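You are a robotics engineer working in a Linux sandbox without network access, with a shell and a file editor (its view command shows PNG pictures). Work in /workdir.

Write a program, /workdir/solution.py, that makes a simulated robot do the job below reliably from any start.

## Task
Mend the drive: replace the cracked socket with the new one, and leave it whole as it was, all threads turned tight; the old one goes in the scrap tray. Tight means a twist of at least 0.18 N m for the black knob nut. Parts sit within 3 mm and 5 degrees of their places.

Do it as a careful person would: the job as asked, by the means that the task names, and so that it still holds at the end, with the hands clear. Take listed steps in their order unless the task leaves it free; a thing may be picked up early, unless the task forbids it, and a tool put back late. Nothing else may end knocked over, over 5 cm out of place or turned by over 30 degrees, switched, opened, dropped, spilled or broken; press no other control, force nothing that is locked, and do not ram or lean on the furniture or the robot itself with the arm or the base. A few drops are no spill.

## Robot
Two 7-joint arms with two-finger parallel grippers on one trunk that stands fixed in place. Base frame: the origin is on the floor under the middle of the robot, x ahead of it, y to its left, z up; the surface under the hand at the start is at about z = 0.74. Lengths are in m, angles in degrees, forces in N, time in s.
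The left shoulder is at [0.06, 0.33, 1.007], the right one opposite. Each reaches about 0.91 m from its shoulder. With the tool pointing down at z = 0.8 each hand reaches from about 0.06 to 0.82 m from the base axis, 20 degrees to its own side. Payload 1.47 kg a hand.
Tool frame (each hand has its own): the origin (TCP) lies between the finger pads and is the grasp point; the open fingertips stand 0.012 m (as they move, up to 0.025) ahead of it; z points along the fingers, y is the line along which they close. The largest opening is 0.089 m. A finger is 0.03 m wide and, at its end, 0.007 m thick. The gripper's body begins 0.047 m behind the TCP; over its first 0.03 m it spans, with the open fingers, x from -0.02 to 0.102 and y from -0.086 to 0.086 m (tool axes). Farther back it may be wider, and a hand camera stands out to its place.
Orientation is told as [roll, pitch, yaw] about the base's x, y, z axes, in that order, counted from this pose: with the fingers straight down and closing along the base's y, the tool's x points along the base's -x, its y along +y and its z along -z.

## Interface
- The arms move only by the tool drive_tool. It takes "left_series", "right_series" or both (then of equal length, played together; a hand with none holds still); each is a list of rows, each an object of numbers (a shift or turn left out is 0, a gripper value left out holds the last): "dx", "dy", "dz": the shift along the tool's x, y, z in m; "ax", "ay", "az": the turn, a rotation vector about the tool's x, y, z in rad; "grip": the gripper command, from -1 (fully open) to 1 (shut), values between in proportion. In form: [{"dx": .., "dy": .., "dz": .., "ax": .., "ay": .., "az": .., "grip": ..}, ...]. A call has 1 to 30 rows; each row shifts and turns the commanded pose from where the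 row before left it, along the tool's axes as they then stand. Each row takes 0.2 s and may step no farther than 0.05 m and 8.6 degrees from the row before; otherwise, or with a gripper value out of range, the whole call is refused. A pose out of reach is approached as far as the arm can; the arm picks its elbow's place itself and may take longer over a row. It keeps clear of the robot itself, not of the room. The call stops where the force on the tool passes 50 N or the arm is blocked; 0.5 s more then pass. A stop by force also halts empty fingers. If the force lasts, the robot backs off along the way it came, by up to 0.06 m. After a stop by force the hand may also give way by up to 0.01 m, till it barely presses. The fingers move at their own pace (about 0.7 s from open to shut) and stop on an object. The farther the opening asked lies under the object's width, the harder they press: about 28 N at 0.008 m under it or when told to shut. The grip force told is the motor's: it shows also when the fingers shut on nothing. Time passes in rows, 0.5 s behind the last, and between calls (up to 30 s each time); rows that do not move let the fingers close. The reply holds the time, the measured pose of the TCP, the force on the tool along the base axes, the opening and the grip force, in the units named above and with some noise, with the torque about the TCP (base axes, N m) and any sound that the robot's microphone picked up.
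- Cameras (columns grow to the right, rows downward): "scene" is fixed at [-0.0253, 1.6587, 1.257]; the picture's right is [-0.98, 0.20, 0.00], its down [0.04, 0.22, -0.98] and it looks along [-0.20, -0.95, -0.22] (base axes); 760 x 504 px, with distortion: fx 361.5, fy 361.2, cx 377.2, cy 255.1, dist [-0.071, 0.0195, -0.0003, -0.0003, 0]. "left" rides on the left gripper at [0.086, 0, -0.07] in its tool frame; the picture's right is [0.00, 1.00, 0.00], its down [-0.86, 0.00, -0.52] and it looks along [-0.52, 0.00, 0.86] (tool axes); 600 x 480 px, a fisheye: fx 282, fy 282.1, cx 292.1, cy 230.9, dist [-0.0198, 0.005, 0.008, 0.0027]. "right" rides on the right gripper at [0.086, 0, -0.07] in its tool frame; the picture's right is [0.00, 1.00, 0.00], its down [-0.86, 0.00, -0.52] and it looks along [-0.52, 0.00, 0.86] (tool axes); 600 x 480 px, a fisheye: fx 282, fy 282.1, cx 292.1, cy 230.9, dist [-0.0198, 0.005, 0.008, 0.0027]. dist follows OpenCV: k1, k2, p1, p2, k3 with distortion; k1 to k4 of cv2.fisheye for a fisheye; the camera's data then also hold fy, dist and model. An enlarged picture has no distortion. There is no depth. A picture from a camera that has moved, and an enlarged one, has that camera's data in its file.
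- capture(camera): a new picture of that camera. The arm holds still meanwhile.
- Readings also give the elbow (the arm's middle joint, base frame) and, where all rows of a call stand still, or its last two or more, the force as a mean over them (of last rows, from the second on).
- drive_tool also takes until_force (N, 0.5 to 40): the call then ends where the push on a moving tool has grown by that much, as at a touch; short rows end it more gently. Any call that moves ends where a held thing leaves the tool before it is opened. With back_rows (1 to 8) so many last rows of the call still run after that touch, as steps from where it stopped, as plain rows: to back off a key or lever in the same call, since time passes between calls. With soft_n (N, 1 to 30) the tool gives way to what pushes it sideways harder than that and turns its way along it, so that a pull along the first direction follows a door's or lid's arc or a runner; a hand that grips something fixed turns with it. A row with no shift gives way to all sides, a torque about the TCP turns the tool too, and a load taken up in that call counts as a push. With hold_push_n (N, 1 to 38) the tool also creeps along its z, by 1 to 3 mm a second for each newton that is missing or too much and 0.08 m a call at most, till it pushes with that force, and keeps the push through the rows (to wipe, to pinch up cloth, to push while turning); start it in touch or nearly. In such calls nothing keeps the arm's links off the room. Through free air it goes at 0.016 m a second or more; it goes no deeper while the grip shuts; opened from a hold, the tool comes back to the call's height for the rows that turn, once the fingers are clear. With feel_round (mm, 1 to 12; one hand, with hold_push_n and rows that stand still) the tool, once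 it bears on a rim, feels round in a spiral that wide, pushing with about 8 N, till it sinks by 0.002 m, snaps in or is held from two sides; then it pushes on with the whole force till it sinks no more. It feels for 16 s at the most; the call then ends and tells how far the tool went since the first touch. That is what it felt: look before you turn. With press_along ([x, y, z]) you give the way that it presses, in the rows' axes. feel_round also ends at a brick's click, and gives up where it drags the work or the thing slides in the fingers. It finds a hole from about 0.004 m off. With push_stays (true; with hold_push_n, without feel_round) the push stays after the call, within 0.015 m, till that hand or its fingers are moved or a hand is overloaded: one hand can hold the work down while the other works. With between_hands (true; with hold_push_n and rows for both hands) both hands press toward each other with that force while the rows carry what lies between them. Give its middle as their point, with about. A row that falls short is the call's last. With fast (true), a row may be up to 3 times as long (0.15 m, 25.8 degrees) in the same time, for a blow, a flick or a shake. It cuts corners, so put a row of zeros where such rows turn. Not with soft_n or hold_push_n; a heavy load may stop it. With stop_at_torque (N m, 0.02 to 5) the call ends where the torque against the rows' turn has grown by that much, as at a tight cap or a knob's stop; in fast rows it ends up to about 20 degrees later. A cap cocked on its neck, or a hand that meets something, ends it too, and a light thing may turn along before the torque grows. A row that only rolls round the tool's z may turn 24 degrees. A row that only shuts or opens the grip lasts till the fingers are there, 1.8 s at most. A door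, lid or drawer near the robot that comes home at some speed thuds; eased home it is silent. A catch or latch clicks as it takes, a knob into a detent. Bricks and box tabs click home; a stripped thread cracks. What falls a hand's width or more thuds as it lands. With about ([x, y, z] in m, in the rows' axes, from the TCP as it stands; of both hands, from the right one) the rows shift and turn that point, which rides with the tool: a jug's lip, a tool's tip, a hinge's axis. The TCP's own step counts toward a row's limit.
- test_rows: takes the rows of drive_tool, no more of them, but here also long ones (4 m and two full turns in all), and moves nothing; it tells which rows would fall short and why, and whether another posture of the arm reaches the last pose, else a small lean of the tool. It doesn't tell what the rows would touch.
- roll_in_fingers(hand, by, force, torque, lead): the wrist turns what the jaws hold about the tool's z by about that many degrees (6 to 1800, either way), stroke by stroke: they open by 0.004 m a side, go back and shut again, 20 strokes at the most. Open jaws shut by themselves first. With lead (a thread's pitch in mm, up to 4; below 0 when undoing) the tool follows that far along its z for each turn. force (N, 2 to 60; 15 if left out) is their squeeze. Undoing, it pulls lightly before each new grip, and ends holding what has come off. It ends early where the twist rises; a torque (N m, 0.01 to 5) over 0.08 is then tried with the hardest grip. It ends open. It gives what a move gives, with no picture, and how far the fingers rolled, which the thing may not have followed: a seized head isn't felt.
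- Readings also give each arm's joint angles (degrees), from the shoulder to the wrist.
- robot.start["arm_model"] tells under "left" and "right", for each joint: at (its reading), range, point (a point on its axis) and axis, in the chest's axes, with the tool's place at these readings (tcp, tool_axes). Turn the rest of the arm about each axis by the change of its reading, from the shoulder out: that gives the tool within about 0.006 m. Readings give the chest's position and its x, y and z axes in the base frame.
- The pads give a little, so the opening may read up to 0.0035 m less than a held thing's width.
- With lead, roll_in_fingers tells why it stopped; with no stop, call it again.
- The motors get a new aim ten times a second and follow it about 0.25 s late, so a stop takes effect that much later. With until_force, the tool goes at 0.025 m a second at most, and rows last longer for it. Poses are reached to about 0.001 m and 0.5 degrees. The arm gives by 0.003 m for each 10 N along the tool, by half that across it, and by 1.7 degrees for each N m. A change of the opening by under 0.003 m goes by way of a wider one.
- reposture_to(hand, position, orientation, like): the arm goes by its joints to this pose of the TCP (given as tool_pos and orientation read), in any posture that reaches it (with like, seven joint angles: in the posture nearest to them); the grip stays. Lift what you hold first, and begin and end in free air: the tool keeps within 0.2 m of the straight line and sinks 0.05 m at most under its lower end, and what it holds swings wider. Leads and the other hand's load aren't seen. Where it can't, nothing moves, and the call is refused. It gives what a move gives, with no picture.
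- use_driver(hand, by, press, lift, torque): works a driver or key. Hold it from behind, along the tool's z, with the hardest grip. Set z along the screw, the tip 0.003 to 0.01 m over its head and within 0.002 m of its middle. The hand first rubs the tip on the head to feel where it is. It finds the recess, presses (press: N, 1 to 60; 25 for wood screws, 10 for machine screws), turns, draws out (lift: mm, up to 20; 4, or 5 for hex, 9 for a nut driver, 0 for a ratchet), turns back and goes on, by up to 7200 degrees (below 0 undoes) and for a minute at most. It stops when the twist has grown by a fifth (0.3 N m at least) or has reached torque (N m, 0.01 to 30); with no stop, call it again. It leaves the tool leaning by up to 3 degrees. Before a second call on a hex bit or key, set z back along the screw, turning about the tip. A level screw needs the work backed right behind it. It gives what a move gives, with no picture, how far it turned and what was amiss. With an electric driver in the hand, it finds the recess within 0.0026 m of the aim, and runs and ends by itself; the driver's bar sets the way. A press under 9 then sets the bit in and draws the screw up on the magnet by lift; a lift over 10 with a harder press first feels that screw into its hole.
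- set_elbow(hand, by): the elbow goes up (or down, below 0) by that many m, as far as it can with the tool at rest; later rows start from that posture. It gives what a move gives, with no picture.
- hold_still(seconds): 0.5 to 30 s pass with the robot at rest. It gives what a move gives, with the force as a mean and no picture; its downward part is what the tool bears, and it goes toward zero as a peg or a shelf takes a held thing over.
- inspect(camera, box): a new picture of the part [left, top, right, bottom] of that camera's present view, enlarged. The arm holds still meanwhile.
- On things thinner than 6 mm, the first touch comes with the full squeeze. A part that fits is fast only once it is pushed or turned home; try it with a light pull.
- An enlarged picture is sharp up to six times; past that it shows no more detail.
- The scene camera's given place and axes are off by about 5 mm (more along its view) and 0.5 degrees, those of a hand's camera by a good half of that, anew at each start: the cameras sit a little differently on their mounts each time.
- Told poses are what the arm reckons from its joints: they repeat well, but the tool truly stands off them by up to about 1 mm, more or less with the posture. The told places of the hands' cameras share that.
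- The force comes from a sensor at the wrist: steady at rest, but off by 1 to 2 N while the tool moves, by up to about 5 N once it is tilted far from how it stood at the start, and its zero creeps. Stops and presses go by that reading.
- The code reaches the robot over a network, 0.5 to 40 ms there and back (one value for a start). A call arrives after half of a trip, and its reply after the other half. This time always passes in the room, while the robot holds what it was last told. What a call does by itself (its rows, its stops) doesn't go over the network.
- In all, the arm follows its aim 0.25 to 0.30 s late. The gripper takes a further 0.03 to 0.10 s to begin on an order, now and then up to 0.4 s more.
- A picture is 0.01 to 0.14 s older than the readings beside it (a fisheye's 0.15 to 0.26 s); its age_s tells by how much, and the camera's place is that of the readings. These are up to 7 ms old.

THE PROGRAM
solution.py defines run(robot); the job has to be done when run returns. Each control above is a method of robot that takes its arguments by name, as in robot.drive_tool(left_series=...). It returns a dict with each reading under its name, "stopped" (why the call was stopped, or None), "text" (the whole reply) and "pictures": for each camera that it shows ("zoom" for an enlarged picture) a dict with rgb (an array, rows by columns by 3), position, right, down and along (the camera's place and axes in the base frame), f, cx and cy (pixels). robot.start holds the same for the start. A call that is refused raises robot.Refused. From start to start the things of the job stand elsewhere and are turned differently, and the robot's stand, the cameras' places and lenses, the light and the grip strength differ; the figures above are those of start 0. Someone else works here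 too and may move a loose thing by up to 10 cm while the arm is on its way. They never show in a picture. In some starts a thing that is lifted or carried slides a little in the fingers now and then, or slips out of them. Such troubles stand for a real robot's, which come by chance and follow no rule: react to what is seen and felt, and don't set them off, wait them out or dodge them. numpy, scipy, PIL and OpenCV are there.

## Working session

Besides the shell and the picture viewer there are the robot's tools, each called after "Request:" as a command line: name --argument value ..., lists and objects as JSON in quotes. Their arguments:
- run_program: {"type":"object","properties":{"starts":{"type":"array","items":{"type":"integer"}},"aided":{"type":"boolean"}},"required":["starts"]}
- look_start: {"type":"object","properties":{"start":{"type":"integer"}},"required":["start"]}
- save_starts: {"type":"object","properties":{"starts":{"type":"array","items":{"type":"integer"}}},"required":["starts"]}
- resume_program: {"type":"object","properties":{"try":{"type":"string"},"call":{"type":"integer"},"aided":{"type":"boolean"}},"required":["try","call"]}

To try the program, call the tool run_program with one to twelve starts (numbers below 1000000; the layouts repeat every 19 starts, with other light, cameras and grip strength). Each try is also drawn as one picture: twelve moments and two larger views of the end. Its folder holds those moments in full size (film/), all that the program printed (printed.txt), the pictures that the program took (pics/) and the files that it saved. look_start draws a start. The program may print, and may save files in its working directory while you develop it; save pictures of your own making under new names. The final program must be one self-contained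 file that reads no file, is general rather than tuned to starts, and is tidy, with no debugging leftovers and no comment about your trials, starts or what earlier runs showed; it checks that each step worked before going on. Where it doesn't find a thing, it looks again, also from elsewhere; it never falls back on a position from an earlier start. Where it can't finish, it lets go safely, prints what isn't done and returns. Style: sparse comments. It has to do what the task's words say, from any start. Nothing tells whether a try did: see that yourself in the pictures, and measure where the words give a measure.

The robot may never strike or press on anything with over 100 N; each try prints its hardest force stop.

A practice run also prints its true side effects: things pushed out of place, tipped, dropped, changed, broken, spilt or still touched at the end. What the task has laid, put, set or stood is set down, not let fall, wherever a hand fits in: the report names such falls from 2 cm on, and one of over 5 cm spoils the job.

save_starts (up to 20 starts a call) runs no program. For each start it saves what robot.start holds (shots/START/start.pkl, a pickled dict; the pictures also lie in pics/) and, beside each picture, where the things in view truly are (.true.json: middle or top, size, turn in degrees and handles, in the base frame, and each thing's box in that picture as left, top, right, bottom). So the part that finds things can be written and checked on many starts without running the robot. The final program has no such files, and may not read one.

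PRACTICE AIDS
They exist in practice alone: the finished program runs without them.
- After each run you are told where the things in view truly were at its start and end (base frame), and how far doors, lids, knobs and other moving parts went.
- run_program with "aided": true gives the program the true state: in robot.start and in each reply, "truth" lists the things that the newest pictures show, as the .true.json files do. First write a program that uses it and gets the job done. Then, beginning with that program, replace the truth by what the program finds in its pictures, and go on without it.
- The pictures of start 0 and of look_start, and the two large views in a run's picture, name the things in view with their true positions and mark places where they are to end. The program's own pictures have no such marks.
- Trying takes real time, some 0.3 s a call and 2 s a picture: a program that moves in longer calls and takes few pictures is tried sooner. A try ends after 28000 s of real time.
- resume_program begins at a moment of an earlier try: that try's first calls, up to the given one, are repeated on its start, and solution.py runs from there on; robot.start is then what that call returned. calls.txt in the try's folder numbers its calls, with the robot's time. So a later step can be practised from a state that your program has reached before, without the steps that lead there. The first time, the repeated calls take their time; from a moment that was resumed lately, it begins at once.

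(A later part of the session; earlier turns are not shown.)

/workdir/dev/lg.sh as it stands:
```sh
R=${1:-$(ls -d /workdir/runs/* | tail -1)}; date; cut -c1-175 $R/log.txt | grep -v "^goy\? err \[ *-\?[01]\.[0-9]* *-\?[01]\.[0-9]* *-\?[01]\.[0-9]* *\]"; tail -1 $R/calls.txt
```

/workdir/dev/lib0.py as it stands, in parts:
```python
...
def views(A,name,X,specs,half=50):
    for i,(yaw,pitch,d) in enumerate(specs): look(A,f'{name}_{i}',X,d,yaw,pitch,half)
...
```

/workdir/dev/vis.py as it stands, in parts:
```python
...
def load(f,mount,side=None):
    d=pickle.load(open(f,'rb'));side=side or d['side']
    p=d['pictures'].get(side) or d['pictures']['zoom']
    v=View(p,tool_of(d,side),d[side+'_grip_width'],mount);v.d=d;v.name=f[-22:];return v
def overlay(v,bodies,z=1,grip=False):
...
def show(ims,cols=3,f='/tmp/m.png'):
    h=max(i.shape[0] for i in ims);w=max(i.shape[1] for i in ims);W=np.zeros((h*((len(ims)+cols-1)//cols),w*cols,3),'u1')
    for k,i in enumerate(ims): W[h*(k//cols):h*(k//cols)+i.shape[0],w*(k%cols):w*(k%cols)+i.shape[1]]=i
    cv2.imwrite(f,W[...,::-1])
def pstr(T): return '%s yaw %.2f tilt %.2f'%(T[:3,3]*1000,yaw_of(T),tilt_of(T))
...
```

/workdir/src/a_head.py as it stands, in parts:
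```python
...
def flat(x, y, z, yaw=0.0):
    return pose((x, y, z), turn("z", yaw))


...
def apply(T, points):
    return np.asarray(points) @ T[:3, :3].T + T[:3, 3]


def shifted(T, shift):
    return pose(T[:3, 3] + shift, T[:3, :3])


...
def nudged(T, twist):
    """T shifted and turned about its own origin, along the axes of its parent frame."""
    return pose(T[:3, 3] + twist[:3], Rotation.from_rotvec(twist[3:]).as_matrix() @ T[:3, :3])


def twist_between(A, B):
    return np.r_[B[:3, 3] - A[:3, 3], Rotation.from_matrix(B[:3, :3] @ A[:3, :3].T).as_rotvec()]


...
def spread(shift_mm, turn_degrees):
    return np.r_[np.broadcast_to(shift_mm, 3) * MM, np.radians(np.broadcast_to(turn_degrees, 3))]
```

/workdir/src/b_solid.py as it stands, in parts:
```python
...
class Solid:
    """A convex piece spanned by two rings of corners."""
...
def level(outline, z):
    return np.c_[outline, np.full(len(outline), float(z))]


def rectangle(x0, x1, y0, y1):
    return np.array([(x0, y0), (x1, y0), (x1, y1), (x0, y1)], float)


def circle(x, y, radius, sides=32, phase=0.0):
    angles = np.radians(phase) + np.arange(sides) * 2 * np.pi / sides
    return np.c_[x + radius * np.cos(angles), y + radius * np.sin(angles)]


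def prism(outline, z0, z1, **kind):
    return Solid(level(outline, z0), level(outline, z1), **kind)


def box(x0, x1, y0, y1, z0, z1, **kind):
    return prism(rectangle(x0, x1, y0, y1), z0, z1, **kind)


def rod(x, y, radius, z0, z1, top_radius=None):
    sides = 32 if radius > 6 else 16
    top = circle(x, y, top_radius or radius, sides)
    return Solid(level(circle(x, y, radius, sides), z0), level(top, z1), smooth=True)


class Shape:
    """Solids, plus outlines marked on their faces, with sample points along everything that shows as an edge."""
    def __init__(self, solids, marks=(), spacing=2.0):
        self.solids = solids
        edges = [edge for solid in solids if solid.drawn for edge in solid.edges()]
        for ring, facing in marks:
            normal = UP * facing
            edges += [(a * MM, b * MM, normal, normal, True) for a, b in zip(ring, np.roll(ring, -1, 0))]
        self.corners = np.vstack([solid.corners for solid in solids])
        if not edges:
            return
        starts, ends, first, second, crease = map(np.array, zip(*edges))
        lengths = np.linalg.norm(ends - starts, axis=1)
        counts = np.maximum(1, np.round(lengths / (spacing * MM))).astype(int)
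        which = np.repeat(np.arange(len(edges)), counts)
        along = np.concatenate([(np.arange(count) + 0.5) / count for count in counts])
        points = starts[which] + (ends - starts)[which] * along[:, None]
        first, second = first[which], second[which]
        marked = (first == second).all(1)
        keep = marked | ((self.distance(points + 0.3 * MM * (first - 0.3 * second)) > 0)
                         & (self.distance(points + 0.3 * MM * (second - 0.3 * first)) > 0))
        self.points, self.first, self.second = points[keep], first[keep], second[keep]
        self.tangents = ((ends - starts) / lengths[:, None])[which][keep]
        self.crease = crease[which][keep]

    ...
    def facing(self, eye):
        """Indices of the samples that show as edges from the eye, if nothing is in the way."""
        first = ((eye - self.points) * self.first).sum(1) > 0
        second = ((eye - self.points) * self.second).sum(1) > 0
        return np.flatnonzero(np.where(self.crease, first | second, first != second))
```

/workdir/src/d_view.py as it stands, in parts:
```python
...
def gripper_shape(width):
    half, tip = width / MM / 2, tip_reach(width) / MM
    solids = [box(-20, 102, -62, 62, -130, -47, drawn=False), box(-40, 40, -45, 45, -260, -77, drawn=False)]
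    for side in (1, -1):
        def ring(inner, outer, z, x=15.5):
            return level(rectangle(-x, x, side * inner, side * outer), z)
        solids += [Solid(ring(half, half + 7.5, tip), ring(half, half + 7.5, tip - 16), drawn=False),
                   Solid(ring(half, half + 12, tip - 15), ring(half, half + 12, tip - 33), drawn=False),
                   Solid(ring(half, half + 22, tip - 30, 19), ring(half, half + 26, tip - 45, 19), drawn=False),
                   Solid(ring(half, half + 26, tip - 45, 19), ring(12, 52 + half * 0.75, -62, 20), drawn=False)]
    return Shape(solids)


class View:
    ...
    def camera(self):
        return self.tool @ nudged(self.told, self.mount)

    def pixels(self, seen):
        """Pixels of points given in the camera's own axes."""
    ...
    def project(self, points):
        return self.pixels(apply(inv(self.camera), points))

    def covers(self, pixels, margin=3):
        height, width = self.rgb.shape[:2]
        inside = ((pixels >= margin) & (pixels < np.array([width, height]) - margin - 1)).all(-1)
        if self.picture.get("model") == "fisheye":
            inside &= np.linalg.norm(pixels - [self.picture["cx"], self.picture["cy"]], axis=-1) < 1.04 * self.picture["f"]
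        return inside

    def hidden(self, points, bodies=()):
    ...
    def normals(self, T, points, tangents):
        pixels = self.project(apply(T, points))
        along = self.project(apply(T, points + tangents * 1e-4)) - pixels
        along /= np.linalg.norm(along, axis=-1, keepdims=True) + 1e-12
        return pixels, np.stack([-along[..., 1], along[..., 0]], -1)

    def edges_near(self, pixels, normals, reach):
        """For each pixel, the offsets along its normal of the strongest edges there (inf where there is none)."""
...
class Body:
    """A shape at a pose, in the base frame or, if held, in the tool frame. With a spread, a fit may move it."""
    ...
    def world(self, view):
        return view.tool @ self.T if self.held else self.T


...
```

View /tmp/m1.png

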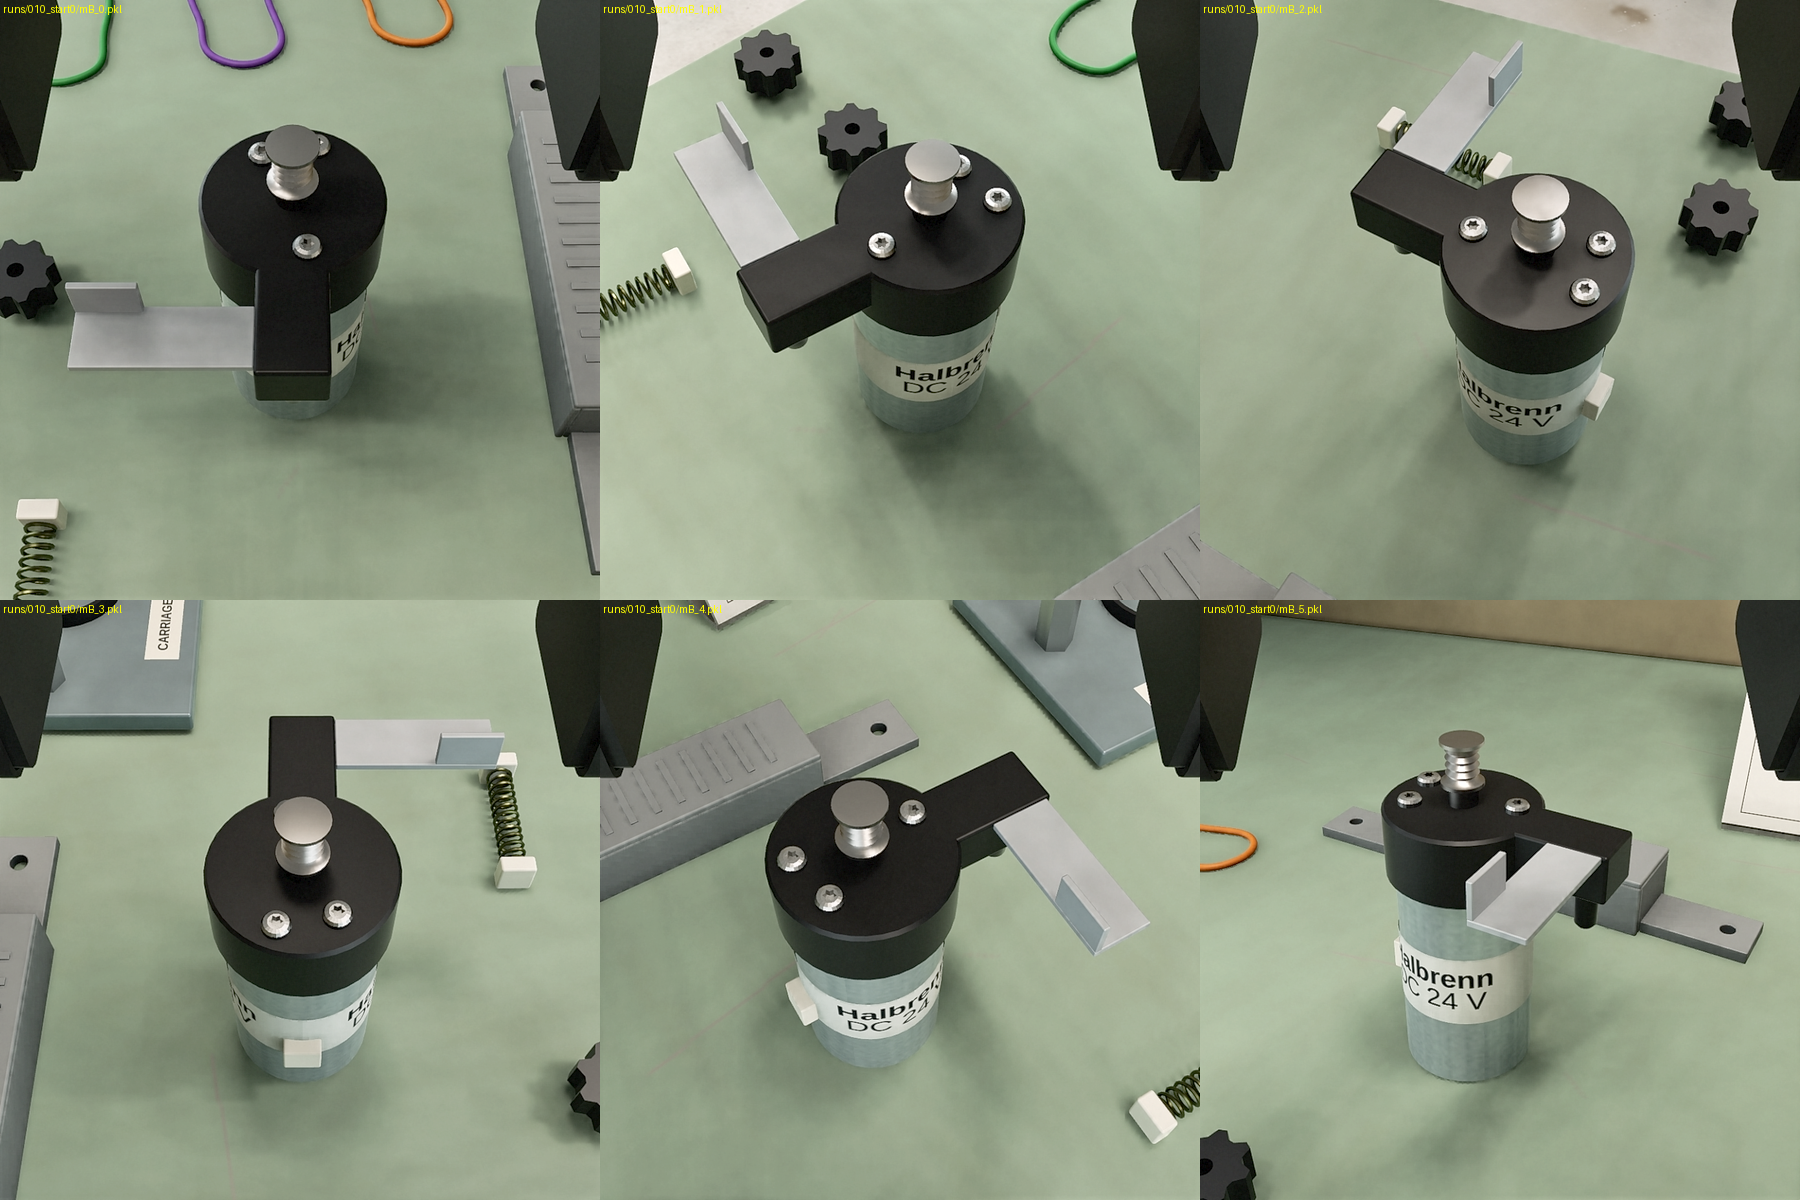

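View /tmp/m2.png

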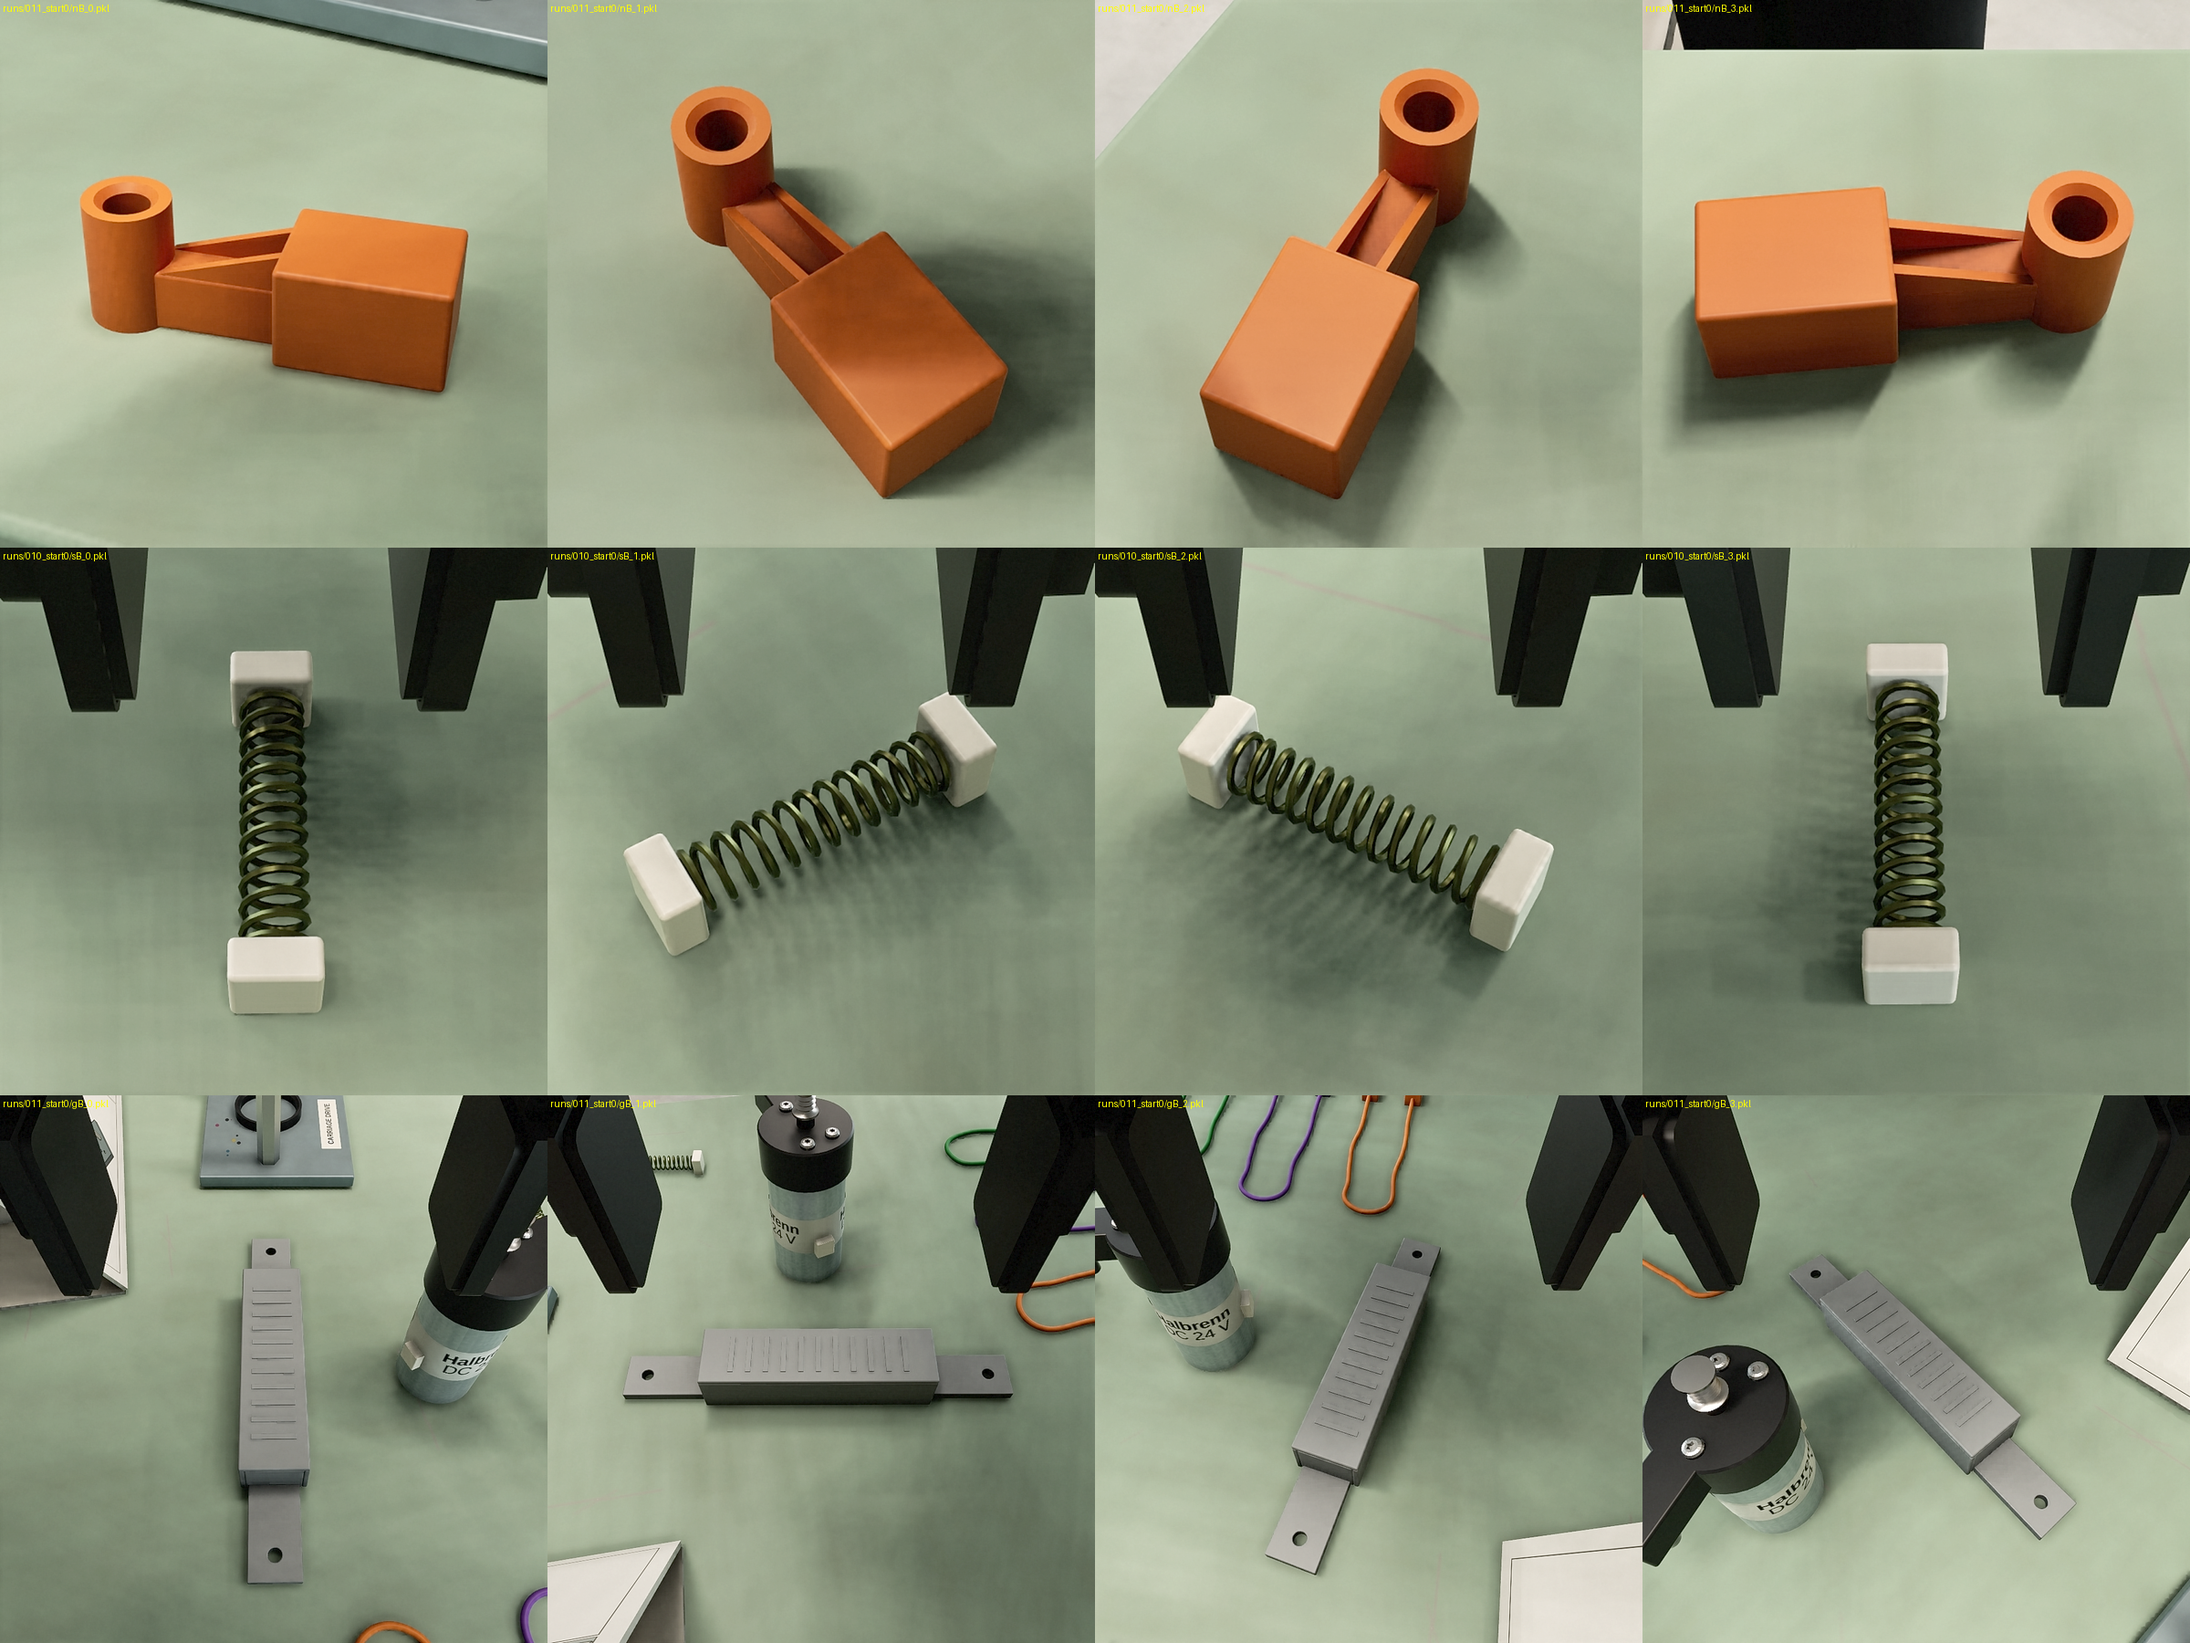

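```bash
cd /workdir; cat > dev/model.py <<'E'
exec(open('/workdir/dev/vis.py').read())
src=open('/workdir/src/b_solid.py').read().replace("        self.crease = crease[which][keep]","        self.crease = crease[which][keep];self.which=which[keep];self.along=along[keep]").replace("        lengths = np.linalg.norm(ends - starts, axis=1)","        lengths = np.linalg.norm(ends - starts, axis=1);self.starts=starts;self.ends=ends")
exec(src)
class P(dict):
    __getattr__=dict.__getitem__
def frame(p):
    s=[box(-p.bx,p.bx,p.by0,p.by1,0,p.bz),box(p.px0,p.px1,-p.py,p.py,p.pz-3,p.pz)]
    for k in (1,-1):
        s+=[box(p.wx0,p.wx1,k*p.wy0,k*p.wy1,p.bz,p.pz-3),rod(p.kx,k*p.ky,p.kr,p.pz,p.kz),rod(p.kx,k*p.ky,p.pr,p.kz,p.pinz),rod(p.kx,k*p.ky,p.pr,p.pinz,p.pinz2,p.pr2),
            prism(circle(k*p.hx,0,p.hr,6,90),p.bz,p.hz),rod(k*p.hx,0,p.sr,p.hz,p.sz),
            box(p.qx0,p.qx1,k*p.qy0,k*p.qy1,p.pz,p.qz)]
    s+=[box(p.qx2,p.qx1,-p.qy0,p.qy0,p.pz,p.qz),box(p.sx0,p.sx1,p.sy0,p.sy1,p.bz,p.spz),rod(p.rx,0,p.rr,p.bz,p.rz)]
    marks=[(level(rectangle(p.lx0,p.lx1,p.ly0,p.ly1),p.bz),1),(level(circle(p.rx,0,p.ri),p.bz),1)]
    marks+=[(level(circle(x,k*p.scy,p.scr,12),p.scz),1) for x in (p.sc0,p.sc1) for k in (1,-1)]
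    return Shape(s,marks[:1]+marks[2:])
FR=P(bx=126.5,by0=-67.5,by1=54.5,bz=12,px0=-5.5,px1=78,py=35,pz=76,wx0=-5.4,wx1=77.9,wy0=29,wy1=34.9,kx=47.5,ky=24.6,kr=6.5,kz=97,pr=3,pinz=111,pinz2=112,pr2=2,hx=105,hr=8.5,hz=119,sr=3,sz=130,qx0=29.5,qx1=66.5,qx2=64.5,qy0=12.5,qy1=14.3,qz=81,sx0=44,sx1=62,sy0=-58,sy1=-38,spz=117,rx=-41,rr=29.5,ri=24,rz=17,lx0=-91,lx1=-21,ly0=-60,ly1=-44,scy=45.5,scr=4,scz=13.5,sc0=13,sc1=92.5)
def socket(p):
    s=[box(p.x0,p.x1,-p.y,p.y,0,p.z),rod(p.cx,0,p.cr,0,p.cz),box(p.cx+5,p.x0,-p.ny,p.ny,0,p.nz)]
    return Shape(s,[(level(circle(p.cx,0,p.r1,24),p.cz),1),(level(circle(p.cx,0,p.r2,24),p.bz),1)],1.5)
SO=P(x0=3.5,x1=33.5,y=11,z=20,cx=-25.5,cr=8,cz=24,ny=5,nz=10,r1=6,r2=4,bz=22.5)
def keeper(p):
    return Shape([box(-p.x,p.x,-p.y,p.y,0,p.z)],[(level(circle(0,k*p.hy,p.hr,16),p.z),1) for k in (1,-1)],1.5)
KE=P(x=11,y=34,z=20,hy=24.6,hr=3.75)
def motor(p):
    s=[rod(0,0,p.r,0,p.z0),rod(0,0,p.cr,p.z0,p.cz),box(20,p.ax,-p.ay,p.ay,p.az0,p.az1),box(p.tx0,p.tx1,p.ty,-p.ay,p.tz0,p.tz1),box(p.lx0,p.lx1,p.ly0,p.ly1,p.tz1,p.lz),
       rod(0,0,p.ur,p.uz-1,p.uz),rod(0,0,p.ur,p.uz0-1,p.uz0),rod(0,0,p.ur2,p.uz0,p.uz-1),rod(p.px,0,p.pr,p.pz,p.az0)]
    marks=[(level(circle(p[f's{i}x'],p[f's{i}y'],p.sr,12),p.sz),1) for i in range(3)]
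    return Shape(s,marks)
MO=P(r=24,z0=86,cr=26.5,cz=106,ax=55,ay=9,az0=90,az1=106,tx0=35.5,tx1=53.5,ty=-57,tz0=103,tz1=105,lx0=35.5,lx1=37.5,ly0=-57,ly1=-39,lz=117,ur=7,uz=127.6,uz0=115,ur2=5,px=45,pr=3.5,pz=76,s0x=18,s0y=4,s1x=-17,s1y=-8,s2x=-17,s2y=8,sr=3.5,sz=107)
def spring(p):
    s=[box(k*p.x0,k*p.x1,-p.y,p.y,0,p.z) for k in (1,-1)]
    ring=circle(0,p.z/2,p.r,12)
    s.append(Solid(np.c_[np.full(12,-p.x0),ring],np.c_[np.full(12,p.x0),ring],drawn=False))
    return Shape(s,spacing=1.0)
SP=P(x0=22.5,x1=30.5,y=7,z=14,r=5.75)
def guard(p):
    s=[box(-p.x,p.x,-p.y,p.y,0,p.z)]+[box(k*p.x,k*p.tx,-p.ty,p.ty,p.tz0,p.tz1) for k in (1,-1)]
    return Shape(s,[(level(circle(k*p.hx,0,p.hr,16),p.tz1),1) for k in (1,-1)],2.5)
GU=P(x=68,y=18.7,z=29,tx=118,ty=12.5,tz0=2,tz1=6,hx=105,hr=3.8)
def refine(views,items,fixed=(),others=(),reaches=(3,2,1.2,1,0.8),calibrate=True,pv=0.15):
    """items: list of (builder,params,body). Each view gets its own small pose slack."""
    mount=views[0].mount;m0=mount.copy()
    names=[[k for k in p if k not in fixed] for _,p,_ in items];p0=[dict(p) for _,p,_ in items]
    off=np.cumsum([0]+[6+len(n) for n in names]);N=off[-1]+6+3*len(views)
    slack=np.zeros((len(views),3));tools=[v.tool.copy() for v in views]
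    for reach in reaches:
        dP=[]
        for (f,p,b),nm in zip(items,names):
            S=b.shape=f(p);pts=lambda Q:Q.starts[S.which]+(Q.ends-Q.starts)[S.which]*S.along[:,None]
            dP.append(np.array([(pts(f(P({**p,k:p[k]+0.01})))-S.points)/0.01 for k in nm]).reshape(len(nm),-1,3))
        bodies=[b for *_,b in items]+list(others);groups=[]
        for iv,v in enumerate(views):
            for k,(f,p,b) in enumerate(items):
                T=b.world(v);S=b.shape
                ix=S.facing(apply(inv(T),v.camera[:3,3]));ix=ix[v.covers(v.project(apply(T,S.points[ix])))];ix=ix[~v.hidden(apply(T,S.points[ix]),bodies)]
                if len(ix)<5: continue
                px,n=v.normals(T,S.points[ix],S.tangents[ix]);sc=v.picture['f']*MM/np.linalg.norm(apply(T,S.points[ix])-v.camera[:3,3],axis=1).mean();span=max(2,reach*sc)
                groups.append((iv,v,k,ix,n,v.edges_near(px,n,np.ceil(span))+(px*n).sum(1)[:,None],span,sc))
        dp=[np.zeros(len(n)) for n in names]
        for width in (1,.7,.5,.4,.35,.35):
            doubts=np.concatenate([np.r_[b.doubt,np.full(len(nm),3.)] for (_,_,b),nm in zip(items,names)]+[spread(3,.4)*(1 if calibrate else 1e-4),np.full(3*len(views),pv*MM)])
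            err=np.concatenate([np.r_[twist_between(b.prior,b.T),[p[k]-q[k] for k in nm]+d] for (_,p,b),nm,q,d in zip(items,names,p0,dp)]+[mount-m0,slack.ravel()])
            H=np.diag(doubts**-2.);g=-err/doubts**2;tal=np.zeros((len(items),2));rs=[]
            for iv,v,k,ix,n,found,span,sc in groups:
                b=items[k][2];T=b.world(v);cam=v.camera
                W=apply(T,b.shape.points[ix]+np.einsum('k,kij->ij',dp[k],dP[k][:,ix]));seen=apply(inv(cam),W);px=v.pixels(seen)
                gaps=found-(px*n).sum(1)[:,None];gap=np.clip(gaps[np.arange(len(gaps)),np.abs(gaps).argmin(1)],-1e3,1e3)
                tal[k]+=(np.abs(gap)<max(1,.4*sc)).sum(),len(gap)
                w=np.maximum(0,1-(gap/max(1.5,1.6*width*span))**2)**2/max(1,.6*sc)**2
                sl=np.stack([((v.pixels(seen+s)-px)*n).sum(1)/1e-6 for s in np.eye(3)*1e-6],1)@cam[:3,:3].T
                J=np.zeros((len(gap),N));ax=v.tool[:3,:3]
                J[:,off[k]:off[k]+6]=np.hstack([q@ax if b.held else q for q in (sl,np.cross(W-T[:3,3],sl))])
                J[:,off[k]+6:off[k+1]]=np.einsum('ij,kij->ik',sl@T[:3,:3],dP[k][:,ix])
                J[:,off[-1]:off[-1]+6]=-np.hstack([sl@ax,np.cross(W-cam[:3,3],sl)@ax])
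                if not b.held: J[:,off[-1]+6+3*iv:off[-1]+9+3*iv]=-sl
                H+=J.T@(J*w[:,None]);g+=J.T@(gap*w)
            st=np.linalg.solve(H,g)
            for k,(_,_,b) in enumerate(items): b.T=nudged(b.T,st[off[k]:off[k]+6]);dp[k]+=st[off[k]+6:off[k+1]];b.match=tal[k,0]/max(1,tal[k,1])
            if calibrate: mount+=st[off[-1]:off[-1]+6]
            slack+=st[off[-1]+6:].reshape(-1,3)
            for v,t,s in zip(views,tools,slack): v.tool=shifted(t,s)
        for (f,p,b),nm,d in zip(items,names,dp):
            for k,x in zip(nm,d): p[k]+=x
            b.shape=f(p)
    sd=np.sqrt(np.diag(np.linalg.inv(H)))
    for k,((f,p,b),nm) in enumerate(zip(items,names)):
        print(f.__name__,pstr(b.T),'match %.2f'%b.match);print('   '+','.join('%s=%.2f'%(n,p[n]) for n in p));print('   loose:',{n:round(s,2) for n,s in zip(nm,sd[off[k]+6:]) if s>.25})
    print('mount',mount[:3]*1e3,np.degrees(mount[3:]));print('slack',slack.T*1e3)
M0=np.r_[np.array([-.5,.1,-.4])*MM,np.radians([.11,-.04,0])]
DR=flat(.5692,.1167,.74,-99.6)
def vs(pat,m): return [load(f,m) for f in sorted(glob.glob('/workdir/runs/'+pat+'.pkl'))]
E
cat > dev/r1.py <<'E'
exec(open('/workdir/dev/model.py').read())
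m=M0.copy();V=vs('011*/f[AB]_*',m)
b=Body(frame(FR),DR,spread((3,3,.3),(.1,.1,2)))
t=time.time();fit(V,[b]);print(time.time()-t,pstr(b.T),b.match)
refine(V,[(frame,FR,b)],fixed=('bz',))
show([overlay(v,[b]) for v in V],4)
E
python3 dev/r1.py
```

```text
0.19744181632995605 [569.2 116.7 740. ] yaw -99.60 tilt 0.00 0.0
frame [569.2 116.7 740. ] yaw -99.60 tilt 0.00 match 0.00
   bx=126.50,by0=-67.50,by1=54.50,bz=12.00,px0=-5.50,px1=78.00,py=35.00,pz=76.00,wx0=-5.40,wx1=77.90,wy0=29.00,wy1=34.90,kx=47.50,ky=24.60,kr=6.50,kz=97.00,pr=3.00,pinz=111.00,pinz2=112.00,pr2=2.00,hx=105.00,hr=8.50,hz=119.00,sr=3.00,sz=130.00,qx0=29.50,qx1=66.50,qx2=64.50,qy0=12.50,qy1=14.30,qz=81.00,sx0=44.00,sx1=62.00,sy0=-58.00,sy1=-38.00,spz=117.00,rx=-41.00,rr=29.50,ri=24.00,rz=17.00,lx0=-91.00,lx1=-21.00,ly0=-60.00,ly1=-44.00,scy=45.50,scr=4.00,scz=13.50,sc0=13.00,sc1=92.50
   loose: {'bx': np.float64(3.0), 'by0': np.float64(3.0), 'by1': np.float64(3.0), 'px0': np.float64(3.0), 'px1': np.float64(3.0), 'py': np.float64(3.0), 'pz': np.float64(3.0), 'wx0': np.float64(3.0), 'wx1': np.float64(3.0), 'wy0': np.float64(3.0), 'wy1': np.float64(3.0), 'kx': np.float64(3.0), 'ky': np.float64(3.0), 'kr': np.float64(3.0), 'kz': np.float64(3.0), 'pr': np.float64(3.0), 'pinz': np.float64(3.0), 'pinz2': np.float64(3.0), 'pr2': np.float64(3.0), 'hx': np.float64(3.0), 'hr': np.float64(3.0), 'hz': np.float64(3.0), 'sr': np.float64(3.0), 'sz': np.float64(3.0), 'qx0': np.float64(3.0), 'qx1': np.float64(3.0), 'qx2': np.float64(3.0), 'qy0': np.float64(3.0), 'qy1': np.float64(3.0), 'qz': np.float64(3.0), 'sx0': np.float64(3.0), 'sx1': np.float64(3.0), 'sy0': np.float64(3.0), 'sy1': np.float64(3.0), 'spz': np.float64(3.0), 'rx': np.float64(3.0), 'rr': np.float64(3.0), 'ri': np.float64(3.0), 'rz': np.float64(3.0), 'lx0':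 np.float64(3.0), 'lx1': np.float64(3.0), 'ly0': np.float64(3.0), 'ly1': np.float64(3.0), 'scy': np.float64(3.0), 'scr': np.float64(3.0), 'scz': np.float64(3.0), 'sc0': np.float64(3.0), 'sc1': np.float64(3.0)}
mount [-0.5  0.1 -0.4] [ 0.11 -0.04  0.  ]
slack [[0. 0. 0. 0. 0. 0. 0. 0. 0. 0.]
 [0. 0. 0. 0. 0. 0. 0. 0. 0. 0.]
 [0. 0. 0. 0. 0. 0. 0. 0. 0. 0.]]
```

View /tmp/m.png

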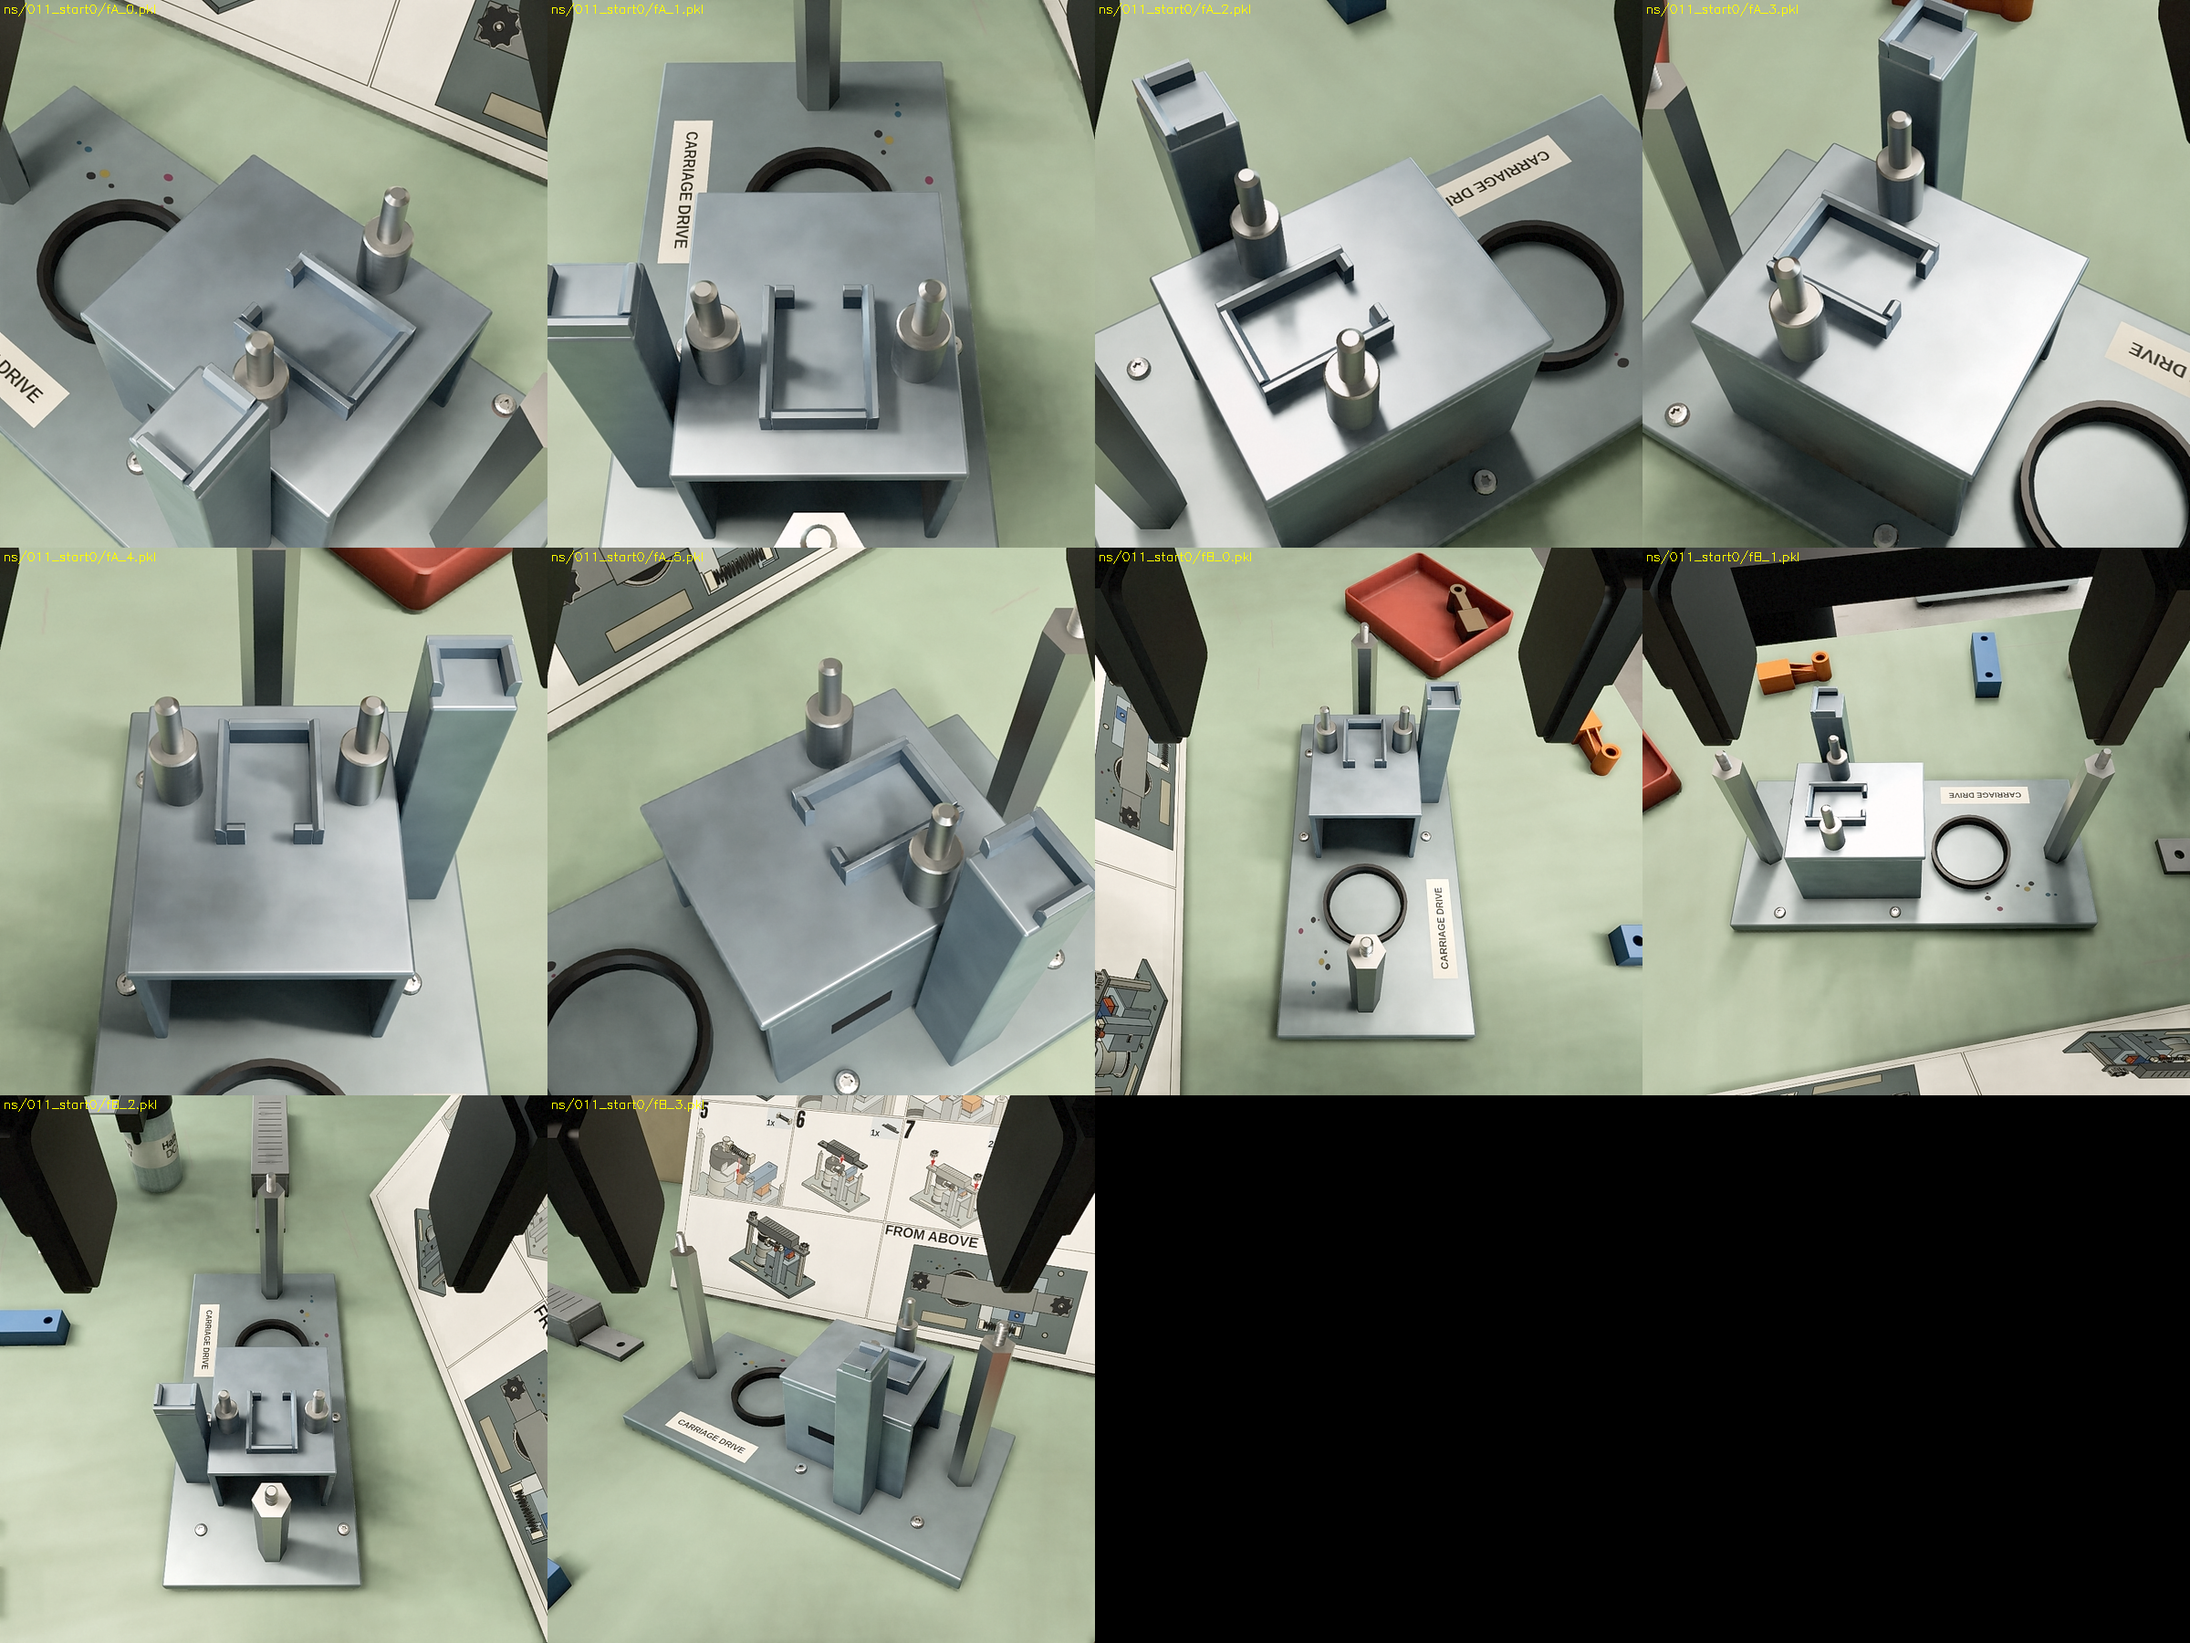

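```bash
cd /workdir; sed -i 's/solids = \[box(-20, 102, -62, 62, -130, -47, drawn=False), box(-40, 40, -45, 45, -260, -77, drawn=False)\]/solids = [box(-20, 20, -50, 50, -130, -47, drawn=False)]/' src/d_view.py; sed -i "s/{n:round(s,2) for/{n:round(float(s),2) for/" dev/model.py; python3 dev/r1.py
```

```text
0.5146245956420898 [569.43 116.17 740.09] yaw -99.83 tilt 0.31 0.5356450719822813
frame [569.29 115.74 739.47] yaw -100.03 tilt 0.14 match 0.79
   bx=126.87,by0=-67.94,by1=54.04,bz=12.00,px0=-6.96,px1=77.47,py=35.68,pz=75.63,wx0=-5.02,wx1=77.81,wy0=32.11,wy1=35.78,kx=48.03,ky=25.05,kr=6.51,kz=96.07,pr=3.05,pinz=112.72,pinz2=112.00,pr2=2.00,hx=105.11,hr=9.03,hz=117.87,sr=2.94,sz=129.89,qx0=29.51,qx1=65.28,qx2=65.27,qy0=12.96,qy1=14.54,qz=81.13,sx0=43.11,sx1=61.85,sy0=-58.17,sy1=-38.08,spz=117.01,rx=-42.25,rr=29.55,ri=24.00,rz=13.83,lx0=-92.56,lx1=-22.25,ly0=-60.21,ly1=-44.07,scy=46.12,scr=4.40,scz=12.78,sc0=12.83,sc1=93.01
   loose: {'pinz2': 3.0, 'pr2': 3.0, 'ri': 3.0}
mount [ 0.76  0.26 -2.52] [0.06 0.08 0.26]
slack [[ 0.02 -0.    0.12  0.08 -0.06 -0.1  -0.01 -0.18 -0.25  0.39]
 [ 0.16 -0.14 -0.13  0.07  0.05 -0.29  0.28 -0.11  0.07  0.05]
 [ 0.06  0.09  0.01 -0.09  0.05 -0.15  0.07 -0.06  0.24 -0.08]]
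```

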